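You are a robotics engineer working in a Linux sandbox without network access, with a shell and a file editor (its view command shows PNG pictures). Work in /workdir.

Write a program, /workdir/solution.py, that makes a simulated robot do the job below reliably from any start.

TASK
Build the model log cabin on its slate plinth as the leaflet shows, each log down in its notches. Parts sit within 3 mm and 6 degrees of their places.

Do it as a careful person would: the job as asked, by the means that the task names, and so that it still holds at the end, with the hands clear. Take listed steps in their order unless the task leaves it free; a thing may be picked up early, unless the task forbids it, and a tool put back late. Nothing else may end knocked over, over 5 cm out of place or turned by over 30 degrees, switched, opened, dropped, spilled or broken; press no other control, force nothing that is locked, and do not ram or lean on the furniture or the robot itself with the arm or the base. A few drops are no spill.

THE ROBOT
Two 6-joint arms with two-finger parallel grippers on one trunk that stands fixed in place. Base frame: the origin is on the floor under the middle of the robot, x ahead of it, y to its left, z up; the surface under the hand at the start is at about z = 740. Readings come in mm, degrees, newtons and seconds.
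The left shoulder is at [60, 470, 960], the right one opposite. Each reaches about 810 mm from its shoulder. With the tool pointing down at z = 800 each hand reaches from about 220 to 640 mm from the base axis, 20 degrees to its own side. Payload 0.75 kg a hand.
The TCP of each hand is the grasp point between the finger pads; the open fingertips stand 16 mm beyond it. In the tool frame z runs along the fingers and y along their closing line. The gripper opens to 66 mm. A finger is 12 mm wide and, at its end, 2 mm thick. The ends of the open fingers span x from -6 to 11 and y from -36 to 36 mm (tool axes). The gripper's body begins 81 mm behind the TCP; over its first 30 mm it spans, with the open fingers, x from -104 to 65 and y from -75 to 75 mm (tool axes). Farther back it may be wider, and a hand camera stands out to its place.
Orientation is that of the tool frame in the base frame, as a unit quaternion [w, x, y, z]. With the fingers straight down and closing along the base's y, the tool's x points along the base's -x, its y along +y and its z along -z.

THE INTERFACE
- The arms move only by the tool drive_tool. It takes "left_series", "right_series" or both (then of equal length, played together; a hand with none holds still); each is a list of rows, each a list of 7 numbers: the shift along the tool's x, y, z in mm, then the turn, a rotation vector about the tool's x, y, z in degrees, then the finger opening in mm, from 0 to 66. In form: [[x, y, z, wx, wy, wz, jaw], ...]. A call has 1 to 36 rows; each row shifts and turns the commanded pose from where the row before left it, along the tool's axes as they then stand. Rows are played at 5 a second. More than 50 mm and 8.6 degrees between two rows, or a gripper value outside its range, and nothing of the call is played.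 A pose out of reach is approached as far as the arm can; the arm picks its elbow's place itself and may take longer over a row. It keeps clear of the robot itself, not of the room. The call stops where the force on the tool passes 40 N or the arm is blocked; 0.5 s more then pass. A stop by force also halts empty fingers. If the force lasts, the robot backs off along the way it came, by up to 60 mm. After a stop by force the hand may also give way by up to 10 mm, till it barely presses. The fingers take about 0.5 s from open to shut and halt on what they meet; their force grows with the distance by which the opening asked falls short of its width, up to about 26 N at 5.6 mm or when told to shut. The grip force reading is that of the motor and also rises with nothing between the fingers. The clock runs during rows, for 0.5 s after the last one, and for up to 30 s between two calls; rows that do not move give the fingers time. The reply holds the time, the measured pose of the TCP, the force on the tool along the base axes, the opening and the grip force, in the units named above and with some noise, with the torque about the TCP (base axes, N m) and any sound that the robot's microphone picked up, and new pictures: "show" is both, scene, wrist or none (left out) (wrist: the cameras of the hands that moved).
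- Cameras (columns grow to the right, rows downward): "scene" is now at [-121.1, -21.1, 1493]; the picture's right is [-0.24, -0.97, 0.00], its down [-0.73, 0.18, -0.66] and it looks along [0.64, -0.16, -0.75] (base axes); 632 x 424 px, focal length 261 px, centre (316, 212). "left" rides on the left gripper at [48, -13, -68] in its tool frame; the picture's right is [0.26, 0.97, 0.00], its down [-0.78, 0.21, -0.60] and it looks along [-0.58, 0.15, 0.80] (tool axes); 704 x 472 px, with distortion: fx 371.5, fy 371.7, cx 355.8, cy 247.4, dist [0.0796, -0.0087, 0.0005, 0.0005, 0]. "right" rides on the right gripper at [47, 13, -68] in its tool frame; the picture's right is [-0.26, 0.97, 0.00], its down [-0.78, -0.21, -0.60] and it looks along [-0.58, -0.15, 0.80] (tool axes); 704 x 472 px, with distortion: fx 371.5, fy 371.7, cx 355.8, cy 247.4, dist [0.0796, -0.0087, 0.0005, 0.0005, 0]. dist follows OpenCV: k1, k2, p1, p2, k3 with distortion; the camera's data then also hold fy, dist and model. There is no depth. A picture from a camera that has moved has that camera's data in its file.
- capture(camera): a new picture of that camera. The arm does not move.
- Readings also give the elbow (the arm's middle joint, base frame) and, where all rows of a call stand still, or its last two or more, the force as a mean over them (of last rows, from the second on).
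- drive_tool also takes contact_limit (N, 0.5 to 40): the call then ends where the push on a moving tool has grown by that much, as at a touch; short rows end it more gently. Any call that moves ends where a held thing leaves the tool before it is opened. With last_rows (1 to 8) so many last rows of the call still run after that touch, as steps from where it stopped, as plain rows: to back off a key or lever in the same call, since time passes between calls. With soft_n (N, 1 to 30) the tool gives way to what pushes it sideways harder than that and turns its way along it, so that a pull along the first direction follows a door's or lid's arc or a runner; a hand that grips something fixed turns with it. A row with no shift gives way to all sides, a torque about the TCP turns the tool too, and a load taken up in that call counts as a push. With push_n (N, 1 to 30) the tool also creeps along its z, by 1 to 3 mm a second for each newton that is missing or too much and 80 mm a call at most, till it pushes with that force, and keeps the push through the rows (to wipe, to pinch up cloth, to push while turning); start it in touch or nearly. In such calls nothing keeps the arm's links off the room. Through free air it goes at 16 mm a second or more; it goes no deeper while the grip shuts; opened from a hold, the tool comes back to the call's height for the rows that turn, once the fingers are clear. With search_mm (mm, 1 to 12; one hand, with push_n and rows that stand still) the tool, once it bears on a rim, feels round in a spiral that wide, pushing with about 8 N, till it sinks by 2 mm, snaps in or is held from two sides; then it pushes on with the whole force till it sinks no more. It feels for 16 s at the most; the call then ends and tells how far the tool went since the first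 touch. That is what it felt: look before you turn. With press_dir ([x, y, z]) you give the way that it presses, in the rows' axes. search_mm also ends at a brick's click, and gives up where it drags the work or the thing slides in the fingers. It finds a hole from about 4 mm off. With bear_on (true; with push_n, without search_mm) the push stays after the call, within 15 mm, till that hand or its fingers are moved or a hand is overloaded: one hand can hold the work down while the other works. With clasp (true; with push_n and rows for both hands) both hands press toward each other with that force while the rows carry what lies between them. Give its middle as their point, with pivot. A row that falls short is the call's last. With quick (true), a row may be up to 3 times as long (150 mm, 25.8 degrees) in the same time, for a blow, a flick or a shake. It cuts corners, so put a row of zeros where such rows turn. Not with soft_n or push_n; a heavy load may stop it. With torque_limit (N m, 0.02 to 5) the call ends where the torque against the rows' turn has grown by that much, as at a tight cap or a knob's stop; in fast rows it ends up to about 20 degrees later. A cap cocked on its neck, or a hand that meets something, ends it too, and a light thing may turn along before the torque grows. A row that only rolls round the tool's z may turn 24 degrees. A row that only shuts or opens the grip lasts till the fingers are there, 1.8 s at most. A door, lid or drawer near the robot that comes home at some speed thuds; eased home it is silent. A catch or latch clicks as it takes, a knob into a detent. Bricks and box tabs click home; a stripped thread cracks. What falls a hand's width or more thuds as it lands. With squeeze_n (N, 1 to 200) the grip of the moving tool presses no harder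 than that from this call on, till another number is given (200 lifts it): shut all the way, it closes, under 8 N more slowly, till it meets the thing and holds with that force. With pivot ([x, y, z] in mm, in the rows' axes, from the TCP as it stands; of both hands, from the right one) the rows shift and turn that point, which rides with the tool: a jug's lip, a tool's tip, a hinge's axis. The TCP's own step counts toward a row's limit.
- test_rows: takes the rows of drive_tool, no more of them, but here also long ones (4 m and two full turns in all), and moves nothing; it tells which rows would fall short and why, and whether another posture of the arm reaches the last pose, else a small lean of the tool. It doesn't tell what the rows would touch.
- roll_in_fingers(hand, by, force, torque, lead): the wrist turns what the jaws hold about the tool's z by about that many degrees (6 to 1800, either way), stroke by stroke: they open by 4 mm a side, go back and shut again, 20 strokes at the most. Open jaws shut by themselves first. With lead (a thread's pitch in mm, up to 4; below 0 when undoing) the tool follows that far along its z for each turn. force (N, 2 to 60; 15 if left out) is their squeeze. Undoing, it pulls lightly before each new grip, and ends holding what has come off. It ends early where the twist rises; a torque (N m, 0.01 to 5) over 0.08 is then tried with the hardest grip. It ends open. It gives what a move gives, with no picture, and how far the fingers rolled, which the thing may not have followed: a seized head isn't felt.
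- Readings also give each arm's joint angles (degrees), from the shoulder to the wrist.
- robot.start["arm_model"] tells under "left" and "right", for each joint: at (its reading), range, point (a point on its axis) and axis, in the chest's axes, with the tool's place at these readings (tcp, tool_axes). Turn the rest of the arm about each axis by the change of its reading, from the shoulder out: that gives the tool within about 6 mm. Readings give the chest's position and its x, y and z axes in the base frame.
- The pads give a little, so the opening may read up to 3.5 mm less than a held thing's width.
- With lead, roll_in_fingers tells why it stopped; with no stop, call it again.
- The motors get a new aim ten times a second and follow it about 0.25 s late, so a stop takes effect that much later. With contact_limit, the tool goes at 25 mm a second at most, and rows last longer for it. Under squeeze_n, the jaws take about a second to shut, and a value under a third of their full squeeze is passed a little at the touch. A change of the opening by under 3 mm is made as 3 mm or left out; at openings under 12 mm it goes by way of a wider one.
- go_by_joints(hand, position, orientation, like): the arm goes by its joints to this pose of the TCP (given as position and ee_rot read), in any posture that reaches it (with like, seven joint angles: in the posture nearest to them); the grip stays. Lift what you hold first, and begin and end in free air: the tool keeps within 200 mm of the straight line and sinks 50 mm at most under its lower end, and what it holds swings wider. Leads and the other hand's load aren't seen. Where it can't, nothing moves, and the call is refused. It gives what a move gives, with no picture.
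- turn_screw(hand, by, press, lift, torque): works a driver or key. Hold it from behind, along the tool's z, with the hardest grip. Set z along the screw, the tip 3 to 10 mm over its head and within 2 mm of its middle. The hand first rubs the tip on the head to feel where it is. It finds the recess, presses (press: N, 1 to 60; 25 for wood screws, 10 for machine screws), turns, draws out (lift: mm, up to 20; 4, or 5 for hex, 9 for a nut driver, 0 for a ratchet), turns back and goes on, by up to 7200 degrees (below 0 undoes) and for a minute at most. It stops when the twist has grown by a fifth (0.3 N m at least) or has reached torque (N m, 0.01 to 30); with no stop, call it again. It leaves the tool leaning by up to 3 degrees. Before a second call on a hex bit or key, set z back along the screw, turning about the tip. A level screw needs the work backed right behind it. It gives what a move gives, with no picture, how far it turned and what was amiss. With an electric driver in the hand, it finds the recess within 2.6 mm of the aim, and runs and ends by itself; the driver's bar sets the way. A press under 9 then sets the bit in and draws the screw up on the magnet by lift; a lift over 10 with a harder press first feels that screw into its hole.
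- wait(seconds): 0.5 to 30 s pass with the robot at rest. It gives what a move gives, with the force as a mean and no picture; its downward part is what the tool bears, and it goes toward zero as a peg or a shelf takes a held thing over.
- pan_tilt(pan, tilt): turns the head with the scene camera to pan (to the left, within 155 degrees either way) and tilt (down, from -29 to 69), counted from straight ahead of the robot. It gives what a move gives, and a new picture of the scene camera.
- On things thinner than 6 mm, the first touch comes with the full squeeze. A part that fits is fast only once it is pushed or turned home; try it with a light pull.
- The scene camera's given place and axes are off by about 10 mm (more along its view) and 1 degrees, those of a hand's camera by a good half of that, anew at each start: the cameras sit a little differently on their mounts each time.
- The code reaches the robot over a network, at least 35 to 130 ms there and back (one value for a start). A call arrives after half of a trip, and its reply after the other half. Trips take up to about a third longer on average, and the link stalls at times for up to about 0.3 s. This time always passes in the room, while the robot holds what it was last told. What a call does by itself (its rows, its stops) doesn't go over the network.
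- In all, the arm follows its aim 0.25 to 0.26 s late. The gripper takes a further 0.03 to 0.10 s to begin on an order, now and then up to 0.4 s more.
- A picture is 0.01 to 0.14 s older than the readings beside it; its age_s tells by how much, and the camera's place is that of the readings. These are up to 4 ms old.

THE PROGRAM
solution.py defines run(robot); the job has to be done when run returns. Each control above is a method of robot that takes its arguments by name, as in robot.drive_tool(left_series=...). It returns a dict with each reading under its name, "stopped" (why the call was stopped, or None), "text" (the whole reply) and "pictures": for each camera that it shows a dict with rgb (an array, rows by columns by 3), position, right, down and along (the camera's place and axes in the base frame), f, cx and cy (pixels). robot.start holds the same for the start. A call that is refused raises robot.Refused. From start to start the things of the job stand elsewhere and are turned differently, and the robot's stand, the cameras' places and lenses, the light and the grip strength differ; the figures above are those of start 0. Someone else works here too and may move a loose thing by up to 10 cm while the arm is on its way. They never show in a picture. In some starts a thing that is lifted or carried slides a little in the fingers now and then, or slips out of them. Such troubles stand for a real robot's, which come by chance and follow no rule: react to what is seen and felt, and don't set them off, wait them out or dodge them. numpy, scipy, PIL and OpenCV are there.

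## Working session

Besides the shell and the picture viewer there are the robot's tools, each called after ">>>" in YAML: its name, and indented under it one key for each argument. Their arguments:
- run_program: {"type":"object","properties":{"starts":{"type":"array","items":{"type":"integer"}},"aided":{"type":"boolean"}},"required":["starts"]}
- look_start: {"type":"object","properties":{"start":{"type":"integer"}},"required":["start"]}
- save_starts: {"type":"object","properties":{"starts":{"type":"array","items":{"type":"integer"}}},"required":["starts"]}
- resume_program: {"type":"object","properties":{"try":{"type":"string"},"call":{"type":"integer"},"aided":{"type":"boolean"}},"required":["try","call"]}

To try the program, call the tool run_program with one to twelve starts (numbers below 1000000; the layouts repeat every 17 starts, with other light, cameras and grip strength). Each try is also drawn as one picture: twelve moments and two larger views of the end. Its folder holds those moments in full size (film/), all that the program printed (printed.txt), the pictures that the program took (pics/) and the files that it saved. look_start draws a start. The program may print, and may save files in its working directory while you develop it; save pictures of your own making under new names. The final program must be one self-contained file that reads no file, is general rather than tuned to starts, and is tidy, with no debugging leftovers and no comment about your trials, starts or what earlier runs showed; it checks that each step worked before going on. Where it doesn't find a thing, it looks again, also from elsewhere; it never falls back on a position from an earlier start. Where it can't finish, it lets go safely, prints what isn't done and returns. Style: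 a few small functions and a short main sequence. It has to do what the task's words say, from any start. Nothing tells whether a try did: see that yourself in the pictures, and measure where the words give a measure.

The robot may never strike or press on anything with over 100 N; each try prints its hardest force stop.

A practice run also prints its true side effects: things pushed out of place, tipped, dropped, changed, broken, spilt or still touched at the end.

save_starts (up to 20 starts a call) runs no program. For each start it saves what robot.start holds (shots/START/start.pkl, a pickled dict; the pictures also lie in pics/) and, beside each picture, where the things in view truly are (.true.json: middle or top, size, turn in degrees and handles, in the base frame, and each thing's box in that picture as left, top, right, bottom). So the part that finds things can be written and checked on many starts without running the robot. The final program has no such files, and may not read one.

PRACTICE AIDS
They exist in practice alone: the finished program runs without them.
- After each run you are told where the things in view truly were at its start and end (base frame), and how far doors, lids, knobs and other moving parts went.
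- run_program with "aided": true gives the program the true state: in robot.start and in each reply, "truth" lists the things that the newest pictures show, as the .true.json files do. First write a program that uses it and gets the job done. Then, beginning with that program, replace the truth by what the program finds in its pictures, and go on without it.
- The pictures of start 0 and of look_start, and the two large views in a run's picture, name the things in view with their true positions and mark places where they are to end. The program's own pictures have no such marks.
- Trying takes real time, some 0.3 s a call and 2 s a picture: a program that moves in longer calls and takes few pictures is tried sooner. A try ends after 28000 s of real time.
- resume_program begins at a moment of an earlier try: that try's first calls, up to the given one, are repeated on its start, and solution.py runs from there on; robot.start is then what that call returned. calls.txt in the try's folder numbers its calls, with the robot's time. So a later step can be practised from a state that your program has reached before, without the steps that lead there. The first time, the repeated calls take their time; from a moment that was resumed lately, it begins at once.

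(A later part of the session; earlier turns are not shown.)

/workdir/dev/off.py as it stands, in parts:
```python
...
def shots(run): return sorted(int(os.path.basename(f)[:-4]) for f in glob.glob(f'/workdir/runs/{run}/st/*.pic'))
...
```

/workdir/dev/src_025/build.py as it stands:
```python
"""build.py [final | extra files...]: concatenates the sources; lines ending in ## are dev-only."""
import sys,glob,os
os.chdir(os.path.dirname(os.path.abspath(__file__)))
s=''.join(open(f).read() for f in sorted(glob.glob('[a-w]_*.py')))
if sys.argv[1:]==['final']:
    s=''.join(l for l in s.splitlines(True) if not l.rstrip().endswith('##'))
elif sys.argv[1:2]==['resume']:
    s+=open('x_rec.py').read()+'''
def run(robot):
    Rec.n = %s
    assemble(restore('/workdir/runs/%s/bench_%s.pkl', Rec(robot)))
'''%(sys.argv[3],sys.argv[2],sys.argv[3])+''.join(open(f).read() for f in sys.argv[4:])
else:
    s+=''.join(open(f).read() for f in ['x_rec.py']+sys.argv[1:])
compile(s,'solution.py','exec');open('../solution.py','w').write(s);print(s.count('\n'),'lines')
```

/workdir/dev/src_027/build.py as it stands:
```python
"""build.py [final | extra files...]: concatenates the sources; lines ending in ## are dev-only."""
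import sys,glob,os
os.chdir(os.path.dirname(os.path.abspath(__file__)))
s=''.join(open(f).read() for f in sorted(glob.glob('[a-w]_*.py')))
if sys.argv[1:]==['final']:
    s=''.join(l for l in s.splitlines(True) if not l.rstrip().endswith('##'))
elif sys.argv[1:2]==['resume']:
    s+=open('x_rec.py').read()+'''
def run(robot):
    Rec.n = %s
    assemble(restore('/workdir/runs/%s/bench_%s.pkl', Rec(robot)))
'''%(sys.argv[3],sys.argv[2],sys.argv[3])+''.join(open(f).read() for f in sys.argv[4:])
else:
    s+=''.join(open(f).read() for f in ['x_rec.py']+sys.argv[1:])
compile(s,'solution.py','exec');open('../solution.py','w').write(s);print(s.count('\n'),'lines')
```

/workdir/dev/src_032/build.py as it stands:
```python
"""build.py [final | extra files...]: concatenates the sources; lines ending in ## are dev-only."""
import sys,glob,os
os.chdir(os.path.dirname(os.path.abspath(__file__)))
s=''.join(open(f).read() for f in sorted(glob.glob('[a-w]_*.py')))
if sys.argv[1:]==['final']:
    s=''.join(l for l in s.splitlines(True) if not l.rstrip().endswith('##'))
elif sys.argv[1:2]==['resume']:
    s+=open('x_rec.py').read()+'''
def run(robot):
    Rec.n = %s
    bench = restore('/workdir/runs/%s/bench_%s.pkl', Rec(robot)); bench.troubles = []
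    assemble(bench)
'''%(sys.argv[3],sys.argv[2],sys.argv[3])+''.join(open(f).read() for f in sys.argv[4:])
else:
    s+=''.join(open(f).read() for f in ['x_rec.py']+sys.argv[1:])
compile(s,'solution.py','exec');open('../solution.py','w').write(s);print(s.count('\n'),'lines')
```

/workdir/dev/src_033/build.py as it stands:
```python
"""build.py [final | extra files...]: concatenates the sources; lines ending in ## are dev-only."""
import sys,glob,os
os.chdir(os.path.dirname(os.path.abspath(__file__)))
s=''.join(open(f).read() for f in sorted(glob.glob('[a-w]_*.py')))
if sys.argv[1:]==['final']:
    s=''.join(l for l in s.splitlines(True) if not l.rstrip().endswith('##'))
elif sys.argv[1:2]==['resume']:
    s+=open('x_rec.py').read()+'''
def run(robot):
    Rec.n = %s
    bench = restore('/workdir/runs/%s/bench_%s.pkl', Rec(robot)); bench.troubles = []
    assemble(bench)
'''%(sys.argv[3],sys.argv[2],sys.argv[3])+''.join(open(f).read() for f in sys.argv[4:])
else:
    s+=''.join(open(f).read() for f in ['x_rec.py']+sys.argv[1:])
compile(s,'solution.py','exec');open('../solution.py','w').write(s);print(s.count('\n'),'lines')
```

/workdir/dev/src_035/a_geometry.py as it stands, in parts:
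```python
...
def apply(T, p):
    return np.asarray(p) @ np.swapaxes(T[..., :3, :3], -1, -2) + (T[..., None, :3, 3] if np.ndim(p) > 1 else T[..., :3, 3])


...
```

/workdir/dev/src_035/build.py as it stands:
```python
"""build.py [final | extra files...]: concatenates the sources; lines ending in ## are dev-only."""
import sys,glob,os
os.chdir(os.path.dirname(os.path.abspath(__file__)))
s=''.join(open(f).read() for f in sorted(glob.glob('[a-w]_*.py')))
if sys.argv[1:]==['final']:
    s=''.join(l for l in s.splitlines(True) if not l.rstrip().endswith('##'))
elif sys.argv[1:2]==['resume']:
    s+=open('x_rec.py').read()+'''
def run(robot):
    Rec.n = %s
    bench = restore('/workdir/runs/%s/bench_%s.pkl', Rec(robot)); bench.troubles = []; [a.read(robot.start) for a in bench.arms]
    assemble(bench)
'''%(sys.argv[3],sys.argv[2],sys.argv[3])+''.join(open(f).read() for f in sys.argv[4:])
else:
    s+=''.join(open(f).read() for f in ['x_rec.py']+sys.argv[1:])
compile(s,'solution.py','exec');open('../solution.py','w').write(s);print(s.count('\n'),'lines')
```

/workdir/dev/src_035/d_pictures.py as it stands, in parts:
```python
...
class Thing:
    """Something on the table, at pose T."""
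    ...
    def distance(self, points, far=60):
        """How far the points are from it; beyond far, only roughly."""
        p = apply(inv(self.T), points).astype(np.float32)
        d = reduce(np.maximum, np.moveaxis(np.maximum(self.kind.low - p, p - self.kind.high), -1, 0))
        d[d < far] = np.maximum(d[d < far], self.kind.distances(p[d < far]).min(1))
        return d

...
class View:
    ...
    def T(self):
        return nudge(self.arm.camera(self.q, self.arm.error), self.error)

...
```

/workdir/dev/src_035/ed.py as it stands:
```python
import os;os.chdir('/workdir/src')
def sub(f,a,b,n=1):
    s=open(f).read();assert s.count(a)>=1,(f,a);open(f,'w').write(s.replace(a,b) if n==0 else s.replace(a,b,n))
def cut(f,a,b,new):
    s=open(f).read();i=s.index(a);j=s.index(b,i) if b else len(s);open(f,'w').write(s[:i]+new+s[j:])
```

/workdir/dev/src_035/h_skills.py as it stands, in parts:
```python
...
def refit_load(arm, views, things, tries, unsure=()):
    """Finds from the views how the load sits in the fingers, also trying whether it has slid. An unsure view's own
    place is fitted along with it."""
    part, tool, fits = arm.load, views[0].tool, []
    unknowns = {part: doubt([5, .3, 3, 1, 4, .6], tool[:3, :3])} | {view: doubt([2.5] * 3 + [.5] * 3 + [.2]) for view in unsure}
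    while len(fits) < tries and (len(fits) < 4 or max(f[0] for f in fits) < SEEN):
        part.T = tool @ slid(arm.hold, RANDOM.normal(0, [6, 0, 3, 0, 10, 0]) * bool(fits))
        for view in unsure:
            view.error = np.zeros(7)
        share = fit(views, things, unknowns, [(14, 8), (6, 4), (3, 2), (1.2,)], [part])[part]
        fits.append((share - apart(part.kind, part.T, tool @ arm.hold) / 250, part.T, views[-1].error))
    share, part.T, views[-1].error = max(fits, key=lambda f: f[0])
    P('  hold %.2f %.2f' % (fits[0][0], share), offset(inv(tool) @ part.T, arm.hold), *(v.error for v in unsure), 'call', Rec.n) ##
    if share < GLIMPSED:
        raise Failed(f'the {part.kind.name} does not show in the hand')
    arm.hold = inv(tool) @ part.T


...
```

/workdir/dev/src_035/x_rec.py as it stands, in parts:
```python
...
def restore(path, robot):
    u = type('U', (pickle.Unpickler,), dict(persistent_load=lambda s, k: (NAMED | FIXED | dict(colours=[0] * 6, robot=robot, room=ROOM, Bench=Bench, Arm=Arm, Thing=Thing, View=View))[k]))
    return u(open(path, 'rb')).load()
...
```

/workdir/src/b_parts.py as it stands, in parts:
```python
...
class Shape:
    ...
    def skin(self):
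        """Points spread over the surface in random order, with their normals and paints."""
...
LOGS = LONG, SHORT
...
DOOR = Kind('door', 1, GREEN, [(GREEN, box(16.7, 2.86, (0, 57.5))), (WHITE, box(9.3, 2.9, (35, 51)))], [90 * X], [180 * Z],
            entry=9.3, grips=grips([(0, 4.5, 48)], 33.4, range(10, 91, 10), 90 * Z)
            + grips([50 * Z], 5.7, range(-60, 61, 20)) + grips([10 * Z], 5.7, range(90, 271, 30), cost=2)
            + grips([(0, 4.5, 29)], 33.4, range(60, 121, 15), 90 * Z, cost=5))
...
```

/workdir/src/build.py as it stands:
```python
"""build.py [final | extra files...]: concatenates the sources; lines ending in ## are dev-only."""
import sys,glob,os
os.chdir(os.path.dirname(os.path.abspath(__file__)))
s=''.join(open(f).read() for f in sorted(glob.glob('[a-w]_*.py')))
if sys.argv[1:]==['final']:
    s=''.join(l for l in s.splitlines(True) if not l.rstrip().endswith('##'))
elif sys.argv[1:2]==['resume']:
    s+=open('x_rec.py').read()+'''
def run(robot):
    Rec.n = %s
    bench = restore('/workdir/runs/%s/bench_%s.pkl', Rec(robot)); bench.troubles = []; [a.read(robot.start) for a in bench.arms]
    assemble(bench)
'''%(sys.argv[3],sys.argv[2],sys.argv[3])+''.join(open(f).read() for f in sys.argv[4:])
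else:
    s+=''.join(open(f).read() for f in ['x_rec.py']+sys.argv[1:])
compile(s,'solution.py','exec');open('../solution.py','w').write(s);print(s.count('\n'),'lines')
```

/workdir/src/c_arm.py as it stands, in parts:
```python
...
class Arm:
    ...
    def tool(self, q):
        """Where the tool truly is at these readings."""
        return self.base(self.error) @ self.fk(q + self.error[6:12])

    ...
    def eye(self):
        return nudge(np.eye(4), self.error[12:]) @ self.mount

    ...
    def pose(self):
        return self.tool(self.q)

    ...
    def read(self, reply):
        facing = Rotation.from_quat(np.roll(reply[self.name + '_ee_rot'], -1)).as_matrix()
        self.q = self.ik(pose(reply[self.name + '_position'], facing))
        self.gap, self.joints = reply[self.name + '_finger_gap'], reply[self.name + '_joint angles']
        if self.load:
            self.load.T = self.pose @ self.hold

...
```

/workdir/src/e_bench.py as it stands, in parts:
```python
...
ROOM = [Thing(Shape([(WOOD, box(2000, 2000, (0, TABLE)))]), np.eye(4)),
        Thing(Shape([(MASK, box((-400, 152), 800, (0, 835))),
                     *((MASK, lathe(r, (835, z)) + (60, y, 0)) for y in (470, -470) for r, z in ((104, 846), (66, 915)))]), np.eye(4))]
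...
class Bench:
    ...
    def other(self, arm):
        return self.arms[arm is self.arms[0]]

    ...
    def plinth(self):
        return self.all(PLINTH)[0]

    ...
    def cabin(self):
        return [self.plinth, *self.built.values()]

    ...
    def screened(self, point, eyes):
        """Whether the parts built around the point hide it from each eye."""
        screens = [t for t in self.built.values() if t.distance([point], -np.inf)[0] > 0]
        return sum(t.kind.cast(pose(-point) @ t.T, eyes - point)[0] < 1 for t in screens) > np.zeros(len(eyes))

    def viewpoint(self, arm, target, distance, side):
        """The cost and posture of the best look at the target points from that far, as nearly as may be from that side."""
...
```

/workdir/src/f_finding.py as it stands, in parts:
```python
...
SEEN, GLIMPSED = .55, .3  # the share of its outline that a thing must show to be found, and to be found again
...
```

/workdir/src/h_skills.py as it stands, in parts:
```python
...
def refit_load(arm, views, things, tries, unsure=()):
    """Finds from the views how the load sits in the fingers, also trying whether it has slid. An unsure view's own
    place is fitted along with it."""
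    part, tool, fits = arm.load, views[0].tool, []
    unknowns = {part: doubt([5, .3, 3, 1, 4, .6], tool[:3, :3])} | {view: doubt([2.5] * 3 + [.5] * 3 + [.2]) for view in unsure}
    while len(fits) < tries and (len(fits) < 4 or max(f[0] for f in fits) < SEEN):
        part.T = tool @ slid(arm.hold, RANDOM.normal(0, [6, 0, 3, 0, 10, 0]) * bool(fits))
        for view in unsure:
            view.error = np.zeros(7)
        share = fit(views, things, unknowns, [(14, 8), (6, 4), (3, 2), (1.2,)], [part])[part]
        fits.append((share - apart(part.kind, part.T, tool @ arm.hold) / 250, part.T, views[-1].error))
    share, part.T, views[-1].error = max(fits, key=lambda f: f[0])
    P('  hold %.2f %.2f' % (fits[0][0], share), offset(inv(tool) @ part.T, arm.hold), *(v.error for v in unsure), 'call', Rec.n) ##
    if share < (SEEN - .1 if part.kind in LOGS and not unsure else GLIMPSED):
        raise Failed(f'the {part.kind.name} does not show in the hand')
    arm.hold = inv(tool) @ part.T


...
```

```bash
cd /workdir && for r in 037_start88 036_start81; do grep -A95 "^STEP 17" runs/$r/out.txt | grep -v "slack" | sed -n '/watch/,/ALL/p' | cut -c1-180; done; grep -A110 "^STEP 18" runs/037_start90/out.txt | sed -n '/SUNK/,/ALL/p' | cut -c1-180
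```

```text
  watch [ -83.13   50.31   61.24   62.06   24.17 -132.25] [  30.91 -259.43  209.76]
  cabin 0.80 [-0.45  0.01  0.15  0.03  0.08  0.09] [ 0.95 -1.63  2.05  0.22  0.33  0.18]
  hold 0.67 0.68 [-0.48 -0.07  2.61  0.29  0.76 -0.51] call 1587
  aim: vs nominal [-1.58 -0.07  0.58  0.29  0.87 -0.51] seat [ 0.12  0.27 -0.01 -0.07  0.05  0.48] part [-1.64  0.17 46.56  0.9   0.3   0.21] rise 46.8
    creep 9.7 -> 17.4 owed 0.0 [ 1.27 -1.91  0.   -0.43 -0.14  0.16]
    creep 6.1 -> 11.4 owed 0.0 [ 1.54 -1.91  0.   -0.3  -0.18  0.21]
    creep 4.0 -> 6.9 owed 0.0 [ 2.29 -2.07  0.   -0.22 -0.41 -0.03]
    creep 3.0 -> 4.5 owed 0.0 [ 0.58 -0.46  0.    0.12 -0.19 -0.37]
    creep 3.0 -> 1.1 owed 0.0 [-0.62  0.72  0.    0.1  -0.19 -0.38]
    creep 1.1 -> 0.2 owed 0.0 [-0.7   1.09  0.    0.21  0.05 -0.27]
    creep 0.2 -> 0.1 owed 0.1 [-0.78  1.11  0.    0.21  0.04 -0.38]
    creep 0.1 -> -0.2 owed 0.0 [-0.99  1.08  0.    0.2   0.16 -0.26]
    sink 1.4 -> 16.6 owed 0.7 caught 0 [-1.32  1.21  0.    0.25  0.34 -0.21] [0. 0.] [0.7, 0.0, 2.4]
    sink 1.4 -> 15.1 owed 0.0 caught 0 [-1.4   1.19  0.    0.35  0.46 -0.21] [0. 0.] [0.4, -1.2, 2.3]
    sink 1.4 -> 13.4 owed 0.0 caught 0 [-0.17  0.84  0.    0.34  0.23 -0.44] [0. 0.] [-1.9, 0.1, 2.3]
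    sink 1.4 -> 11.2 owed 0.0 caught 0 [ 0.11  1.04  0.    0.32  0.   -0.44] [0. 0.] [-0.8, -0.9, 2.4]
    sink 1.4 -> 10.3 owed 0.0 caught 0 [ 0.03  0.24  0.    0.19  0.12 -0.44] [0. 0.] [-0.7, 0.3, 3.2]
    sink 1.4 -> 10.0 owed 1.1 caught 0 [ 0.08  0.13  0.    0.08 -0.1  -0.33] [0. 0.] [-2.8, -0.1, 4.7]
    sink 1.4 -> 9.3 owed 1.8 caught 0 [ 0.32 -0.57  0.   -0.11  0.18 -0.5 ] [0. 0.] [-3.2, -0.9, 5.8]
    sink 1.0 -> 9.0 owed 2.5 caught 0 [ 0.4  -0.67  0.   -0.11  0.07 -0.5 ] [0. 0.] [-3.2, 1.4, 6.3]
    sink 0.3 -> 8.9 owed 2.7 caught 1 [ 0.44 -0.73  0.   -0.17  0.01 -0.44] [-0.  0.] [-5.2, 1.3, 7.7]
    sink 0.1 -> 8.9 owed 2.7 caught 2 [ 0.56 -0.79  0.   -0.29  0.01 -0.55] [-0.33 -0.11] [-5.2, 2.4, 7.0]
    sink 0.1 -> 8.8 owed 2.8 caught 3 [ 0.36 -0.85  0.   -0.52 -0.11 -0.67] [-0.23 -0.44] [-6.1, 2.1, 8.9]
    sink 0.1 -> 8.8 owed 2.9 caught 4 [ 0.23 -0.72  0.   -0.47  0.06 -0.61] [ 0.11 -0.6 ] [-4.4, 3.9, 6.5]
    sink 0.1 -> 8.8 owed 3.0 caught 5 [ 0.27 -0.67  0.   -0.46  0.06 -0.84] [ 0.48 -0.51] [-5.3, 2.7, 7.3]
    sink 0.1 -> 8.7 owed 3.0 caught 6 [ 0.08 -0.56  0.   -0.4   0.   -0.67] [ 0.75 -0.23] [-0.5, 0.2, 5.3]
    sink 0.1 -> 8.6 owed 3.0 caught 7 [-0.12 -0.57  0.   -0.4   0.   -0.67] [0.84 0.15] [-1.4, -0.3, 6.3]
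    sink 0.1 -> 6.6 owed 0.0 caught 8 [-1.43 -0.06  0.    0.11  0.08 -0.28] [0.75 0.54] [-1.2, 0.6, 2.1]
    sink 1.4 -> 5.6 owed 0.0 caught 8 [-1.49  0.18  0.    0.29 -0.09 -0.33] [ 1.49 -0.18] [0.5, -0.1, 2.8]
    sink 1.4 -> 4.6 owed 0.0 caught 8 [-1.32  0.16  0.    0.28 -0.2  -0.22] [ 1.49 -0.18] [-1.0, -0.1, 2.2]
    sink 1.4 -> 2.5 owed 0.0 caught 8 [-1.55  0.27  0.    0.44 -0.02 -0.16] [ 1.49 -0.18] [-0.3, 0.4, 2.1]
    sink 1.4 -> 1.0 owed 0.0 caught 8 [-1.63  0.35  0.    0.54  0.1  -0.17] [ 1.49 -0.18] [-0.6, 0.0, 2.5]
  SUNK 1.0 caught 8 [-1.63  0.35  0.    0.54  0.1  -0.17]
  cabin 0.79 [-0.61  0.63  0.32  0.12  0.04  0.25] [ 0.62 -0.7  -0.23  0.01 -0.06  0.01]
  hold 0.77 0.77 [ 0.33  0.14 -1.42 -0.14 -1.21  0.19] call 1618
  aim: vs nominal [-1.26  0.07 -0.84  0.16 -0.34 -0.31] seat [ 0.66  1.51 -0.   -0.08  0.05  1.32] part [ 1.16  1.79  1.65 -0.13 -1.61  0.68] rise 2.0
    creep 0.8 -> -0.1 owed 0.0 [-1.78 -0.37  0.    1.54 -0.1  -0.63]
    creep 0.0 -> -0.3 owed 0.0 [-1.38  0.15  0.    0.94  0.13 -0.51]
    creep 0.0 -> -0.4 owed 0.0 [-1.38  0.15  0.    0.94  0.13 -0.51]
    creep 0.0 -> -0.5 owed 0.0 [-0.53  0.34  0.    0.76 -0.16 -0.34]
  STRAIGHTENED [ 0.93  0.44  0.32 -0.14 -0.76  0.34]
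    creep 3.0 -> 5.8 owed 0.0 [-1.33  0.04  0.28 -0.17  0.28  0.52]
    creep 3.0 -> 2.9 owed 0.0 [-2.34  0.06 -0.37 -0.22  0.55  0.57]
    creep 2.9 -> 0.8 owed 0.0 [-0.5   0.01 -0.1   0.01  0.41 -0.22]
    creep 27.8 -> 17.2 owed 0.0 [ 0.92 -0.03 -0.81 -0.06  0.28 -0.09]
    creep 17.2 -> -0.6 owed 0.0 [ 0.49 -0.01 -0.02  0.21 -0.04 -0.07]
INSPECT 17 chimney 0.81 0.82 [ 1.37  1.84  0.08 -0.07  0.02  0.72] off 2.3 rise 0.1 call 1639
  ALL 0.4 0.4 1.1 0.7 1.4 0.9 0.4 0.7 1.0 0.3 0.6 0.3 0.5 0.7 0.3 0.2 1.5 2.3 tilt [ 0.04 -0.17] z 740.0
  watch [-55.33  45.    69.94 -68.88  32.67   0.23] [ -13.91 -239.29 -126.14]
  cabin 0.79 [-0.   -0.48 -0.31 -0.11  0.05  0.08] [ 1.27 -0.47  0.07 -0.01  0.16  0.01]
  hold 0.61 0.61 [-1.15  0.06 -0.03 -0.05 -0.65 -0.15] call 1475
  aim: vs nominal [-0.54  0.06 -0.32 -0.05 -0.6  -0.15] seat [ 0.32  1.02 -0.14 -0.05 -0.06  0.25] part [ 1.75 -1.7  44.47 -0.81  0.03 -0.01] rise 44.8
    creep 7.8 -> 14.1 owed 0.0 [ 1.9   2.23  0.    0.44 -0.72  0.3 ]
    creep 4.9 -> 9.0 owed 0.0 [-0.39  0.2   0.   -0.15  0.12  0.28]
    creep 3.2 -> 6.3 owed 0.0 [-0.31  0.06  0.    0.09  0.25 -0.01]
    creep 3.0 -> 3.7 owed 0.0 [ 0.28  0.28  0.    0.18  0.21 -0.26]
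    creep 3.0 -> 0.1 owed 0.0 [ 0.52 -1.12  0.   -0.05 -0.02 -0.43]
    creep 0.1 -> -0.2 owed 0.0 [ 0.21 -0.69  0.   -0.08  0.14 -0.19]
    sink 1.4 -> 16.5 owed 0.6 caught 0 [ 0.2  -0.31  0.   -0.2   0.14 -0.01] [0. 0.] [0.5, 0.9, 2.7]
    sink 1.4 -> 13.9 owed 0.0 caught 0 [ 0.27 -0.32  0.   -0.09  0.04  0.17] [0. 0.] [0.8, -0.3, 1.8]
    sink 1.4 -> 12.8 owed 0.0 caught 0 [-0.21 -0.34  0.    0.03 -0.01 -0.04] [0. 0.] [0.6, -0.4, 3.3]
    sink 1.4 -> 11.4 owed 0.0 caught 0 [ 0.64  0.09  0.    0.07 -0.1  -0.16] [0. 0.] [0.5, 0.9, 2.7]
    sink 1.4 -> 9.7 owed 0.0 caught 0 [ 0.42 -0.24  0.    0.11 -0.09 -0.29] [0. 0.] [0.4, -1.1, 2.3]
    sink 1.4 -> 8.8 owed 0.0 caught 0 [ 0.35 -0.91  0.    0.03  0.03 -0.22] [0. 0.] [0.2, 0.8, 2.8]
    sink 1.4 -> 7.7 owed 0.0 caught 0 [ 0.29 -0.61  0.   -0.21  0.09 -0.11] [0. 0.] [0.2, -0.3, 3.0]
    sink 1.4 -> 6.2 owed 0.0 caught 0 [-0.03 -0.75  0.   -0.22  0.1  -0.13] [0.03 0.75] [0.6, 0.1, 3.2]
    sink 1.4 -> 5.0 owed 0.0 caught 0 [ 0.46 -0.58  0.   -0.24  0.11 -0.16] [0.03 0.75] [-0.2, 1.3, 2.7]
    sink 1.4 -> 2.1 owed 0.0 caught 0 [ 0.47  0.64  0.    0.14 -0.06  0.04] [0.03 0.75] [-1.5, -1.1, 2.3]
    sink 1.4 -> 1.0 owed 0.0 caught 0 [ 0.57  0.54  0.    0.23 -0.06  0.08] [0.03 0.75] [-0.6, 0.7, 3.1]
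  SUNK 1.0 caught 0 [ 0.57  0.54  0.    0.23 -0.06  0.08]
  cabin 0.80 [ 0.28 -0.08 -0.55 -0.09  0.03  0.25] [ 1.27  0.73 -0.64 -0.34  0.18  0.03]
  hold 0.63 0.63 [-0.03  0.16 -0.56  0.08 -0.55 -0.19] call 1496
  aim: vs nominal [-0.57  0.23 -0.89  0.03 -1.14 -0.34] seat [ 0.84  0.74 -0.14 -0.05 -0.06  0.14] part [ 0.38  0.28  0.87 -0.62 -0.39  0.51] rise 1.2
    creep 0.1 -> 0.1 owed 0.1 [-0.76  0.1   0.    0.37 -0.63 -0.52]
    creep 0.1 -> 0.5 owed 0.5 [-1.15 -0.48  0.   -0.1  -0.34 -0.68]
    creep 0.5 -> 0.5 owed 1.0 [-1.25  0.28  0.   -0.18 -0.3  -0.32]
    creep 0.5 -> 0.5 owed 1.5 [-1.15  0.41  0.   -0.08 -0.3  -0.26]
    creep 0.5 -> -0.1 owed 1.4 [-0.76  0.01  0.   -0.18 -0.46 -0.32]
    creep 0.0 -> -0.4 owed 1.1 [-0.56  0.38  0.   -0.3  -0.56 -0.12]
  STRAIGHTENED [ 0.15  0.13  0.4  -0.57  0.28  0.12]
    creep 3.0 -> 6.4 owed 0.0 [-0.26 -0.49 -0.43 -0.28 -0.26 -0.13]
    creep 3.0 -> 2.9 owed 0.0 [-0.2  -0.13 -0.34 -0.22 -0.26 -0.21]
    creep 2.9 -> -0.1 owed 0.0 [ 0.26 -0.02  0.46 -0.29 -0.26 -0.1 ]
    creep 27.8 -> 17.4 owed 0.0 [-0.38 -0.5  -0.65  0.01  0.13 -0.2 ]
    creep 17.4 -> -0.3 owed 0.0 [-0.85  0.25 -1.52  0.02  0.2   0.12]
INSPECT 17 chimney 0.80 0.81 [ 1.75 -0.01 -0.08 -0.17  0.12  0.03] off 1.8 rise -0.0 call 1517
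  ALL 0.4 1.0 0.3 1.1 0.2 0.5 0.7 0.1 0.6 0.8 0.8 0.4 0.3 0.4 0.7 0.7 1.4 1.8 tilt [ 0.25 -0.12] z 739.9
  SUNK 1.7 caught 0 [ 0.51 -0.39  0.   -0.2  -0.25 -0.42]
  cabin 0.80 [-0.04  0.81 -0.04 -0.01 -0.04  0.03] [ 0.01  0.08  0.17 -0.05 -0.02 -0.09]
  hold 0.63 0.63 [-1.32 -0.13  0.45  0.01 -0.77 -0.01] call 1573
  aim: vs nominal [-1.33 -0.09 -0.2   0.02  0.12 -0.02] seat [0. 0. 0. 0. 0. 0.] part [ 0.61 -0.39  1.5  -0.48 -0.05  0.45] rise 1.5
    creep 0.7 -> -0.0 owed 0.0 [ 0.65 -0.39  0.   -0.21  0.6  -0.47]
    creep 0.0 -> -0.0 owed 0.0 [ 0.65 -0.29  0.   -0.21  0.6  -0.47]
    creep 0.0 -> -1.0 owed 0.0 [ 0.86 -0.39  0.   -0.12  0.47 -0.35]
    creep 0.0 -> -1.1 owed 0.0 [ 0.76 -0.22  0.   -0.3   0.49  0.09]
    creep 0.0 -> -1.1 owed 0.0 [ 0.86 -0.12  0.   -0.31  0.5   0.21]
    creep 0.0 -> -1.2 owed 0.0 [ 0.42  0.16  0.   -0.17  0.72 -0.02]
  STRAIGHTENED [ 0.07 -0.94 -0.38 -0.73 -0.1   0.02]
    slack [ 0. -1. -0.] [ 0.24 -1.34 -0.46  0.2  -0.19 -0.24] [ 466.57 -397.21  873.87]
    slack [ 0. -1. -0.] [ 0.25 -1.51 -0.48  0.   -0.22  0.01] [ 466.36 -396.83  874.36]
    slack [ 0. -1. -0.] [ 0.26 -1.39 -0.38 -0.25 -0.3   0.33] [ 467.14 -396.24  877.57]
    creep 3.0 -> 4.2 owed 0.0 [-1.35  0.53 -0.39  0.04  0.46 -0.1 ]
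    creep 3.0 -> 1.6 owed 0.0 [-0.45  1.26 -0.15  0.14  0.23  0.05]
    creep 1.6 -> 0.6 owed 0.0 [-0.3   0.9  -0.1   0.16  0.12 -0.06]
    creep 31.2 -> 22.1 owed 0.0 [ 1.63 -0.48  0.46 -0.21  0.05  0.04]
    creep 22.1 -> 0.8 owed 0.0 [ 0.9   0.4   0.24 -0.04  0.07  0.18]
INSPECT 18 flagpole 0.73 0.79 [-0.31 -0.51  0.01 -1.9  -1.2  -0.15] off 2.4 rise 0.2 call 1594
  ALL 0.6 0.5 0.2 0.6 0.8 0.3 0.4 0.6 0.9 0.6 0.3 0.7 1.1 0.8 1.1 1.5 0.4 0.6 2.4 tilt [ 0.06 -0.06] z 739.9
```

```bash
cd /workdir && export OMP_NUM_THREADS=1 OPENBLAS_NUM_THREADS=1; python - <<'EOF'
import sys;sys.path.insert(0,'/workdir/src')
from ed import *
sub('h_skills.py','if share < (SEEN - .1 if part.kind in LOGS and not unsure else GLIMPSED):','if share < GLIMPSED:')
sub('e_bench.py','''        """Whether the parts built around the point hide it from each eye."""
        screens = [t for t in self.built.values() if t.distance([point], -np.inf)[0] > 0]''','''        """Whether the parts built around the point, or the robot's trunk, hide it from each eye."""
        screens = [t for t in (*self.built.values(), Thing(ROOM[1].kind, pose(12 * Z))) if t.distance([point], -np.inf)[0] > 0]''')
EOF
cd src; python build.py; cd ..; cat > dev/t90.py <<'EOF'
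"""re-plan the watch views"""
import sys,re;sys.path.insert(0,'/workdir/dev')
from off import *
S.P=lambda *a:0
for run in sys.argv[1:]:
    L=open(f'/workdir/runs/{run}/out.txt').read();out=[]
    calls=[int(m[1]) for m in re.finditer(r'  watch.*\n  cabin.*\n  hold.*call (\d+)',L)]+([max(n for n in shots(run) if n<=1435)] if run=='037_start88' else [])
    for n in calls:
        b=restore(f'/workdir/runs/{run}/st/{n}.pkl',None);arm=next(a for a in b.arms if a.load);other=b.other(arm);part=arm.load;old=(other.pose@other.eye)[:3,3];other.q=other.home
        front=-b.plinth.T[:3,1]*(part.kind is DOOR);sights=np.vstack([apply(t.T,t.kind.skin[0][:40]) for t in (part,b.plinth)])
        c,q=min((b.viewpoint(other,sights,d,s*arm.pose[:3,1]+.4*Z+.6*front) for d in (230,270,320,380) for s in (1,-1)),key=lambda o:o[0])
        new=(other.tool(q)@other.eye)[:3,3]
        if norm(new-old)>15: print(run,n,part.kind.name,old.round(),new.round(),round(c))
EOF
python dev/t90.py 037_start88 037_start90 037_start93 037_start92
```

```text
1700 lines
037_start88 1435 long log [ 70. -85. 881.] [ 179. -159.  926.] 19
037_start92 106 short log [ 197. -135.  965.] [ 187. -158.  957.] 13
```

```bash
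cd /workdir && for f in runs/037_*/out.txt runs/036_start86/out.txt; do grep -B36 "lost its part" $f | grep "position: \|stopped in\|  gap\|creep\|TROUBLE" | grep -v chest | cut -c1-48 | tr '\n' '|' | sed 's/ owed[^|]*//g; s/  */ /g; s/TROUBLE[^|]*|/\n/g'; done
```

```text
 creep 3.0 -> 4.9| creep 3.0 -> 2.0| creep 2.0 -> -1.1| gap 18.9 19.7| creep 3.0 -> -1.1| creep 25.0 -> 16.5| creep 16.5 -> 2.2|left_position: [339.6, 319.8, 981.0]|right_position: [331.3, 24.3, 825.6]|stopped in row 1 (right hand): the held thing le|
 creep 4.5 -> 8.5| creep 3.0 -> 6.1| creep 3.0 -> 3.1| creep 3.0 -> -0.4| gap 11.2 11.4| creep 3.0 -> 4.1| creep 3.0 -> 1.5| creep 1.5 -> 1.1| creep 1.1 -> 0.3| creep 25.0 -> 17.4|left_position: [340.4, 318.3, 980.6]|right_position: [425.0, -703.5, 864.8]|stopped in row 3 (right hand): the held thing le|
 gap 11.2 11.4| creep 3.0 -> 5.8| creep 3.0 -> 3.5| creep 3.0 -> 1.5| creep 1.5 -> -0.1| creep 25.0 -> 15.0| creep 15.0 -> 1.0|left_position: [340.3, 319.4, 982.1]|right_position: [454.5, -506.1, 907.2]|stopped in row 3 (right hand): the held thing le|
 creep 8.0 -> 2.9| creep 2.9 -> -0.1| creep 7.0 -> 13.7| creep 4.8 -> 8.5| creep 3.0 -> 4.6| creep 3.0 -> 1.3| creep 1.3 -> -1.0| gap 11.2 11.4| creep 3.0 -> 6.6| creep 3.0 -> 3.8| creep 3.0 -> 0.9|left_position: [447.1, 277.0, 944.0]|right_position: [479.1, -582.6, 841.7]|stopped in row 4 (right hand): the held thing le|
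 creep 3.1 -> 5.0| creep 3.0 -> 0.5| gap 19.0 19.7| creep 3.0 -> 2.0| creep 2.0 -> 0.2| creep 25.0 -> 16.9| creep 16.9 -> 0.3|left_position: [364.0, 41.3, 898.7]|right_position: [339.3, -317.8, 981.5]|stopped in row 20 (left hand): the held thing le|
 creep 8.0 -> 0.9| creep 7.3 -> 14.0| creep 4.9 -> 9.2| creep 3.2 -> 5.7| creep 3.0 -> 1.5| creep 1.5 -> 0.9| gap 11.2 11.4| creep 3.0 -> 2.8| creep 2.8 -> 0.4|left_position: [339.5, 320.2, 980.9]|right_position: [463.8, -597.9, 846.7]|stopped in row 4 (right hand): the held thing le|
```

```bash
cd /workdir
cd src && python build.py && grep -c DROP ../solution.py; cp -r /workdir/src /workdir/dev/src_038
```

```text
1700 lines
0
```

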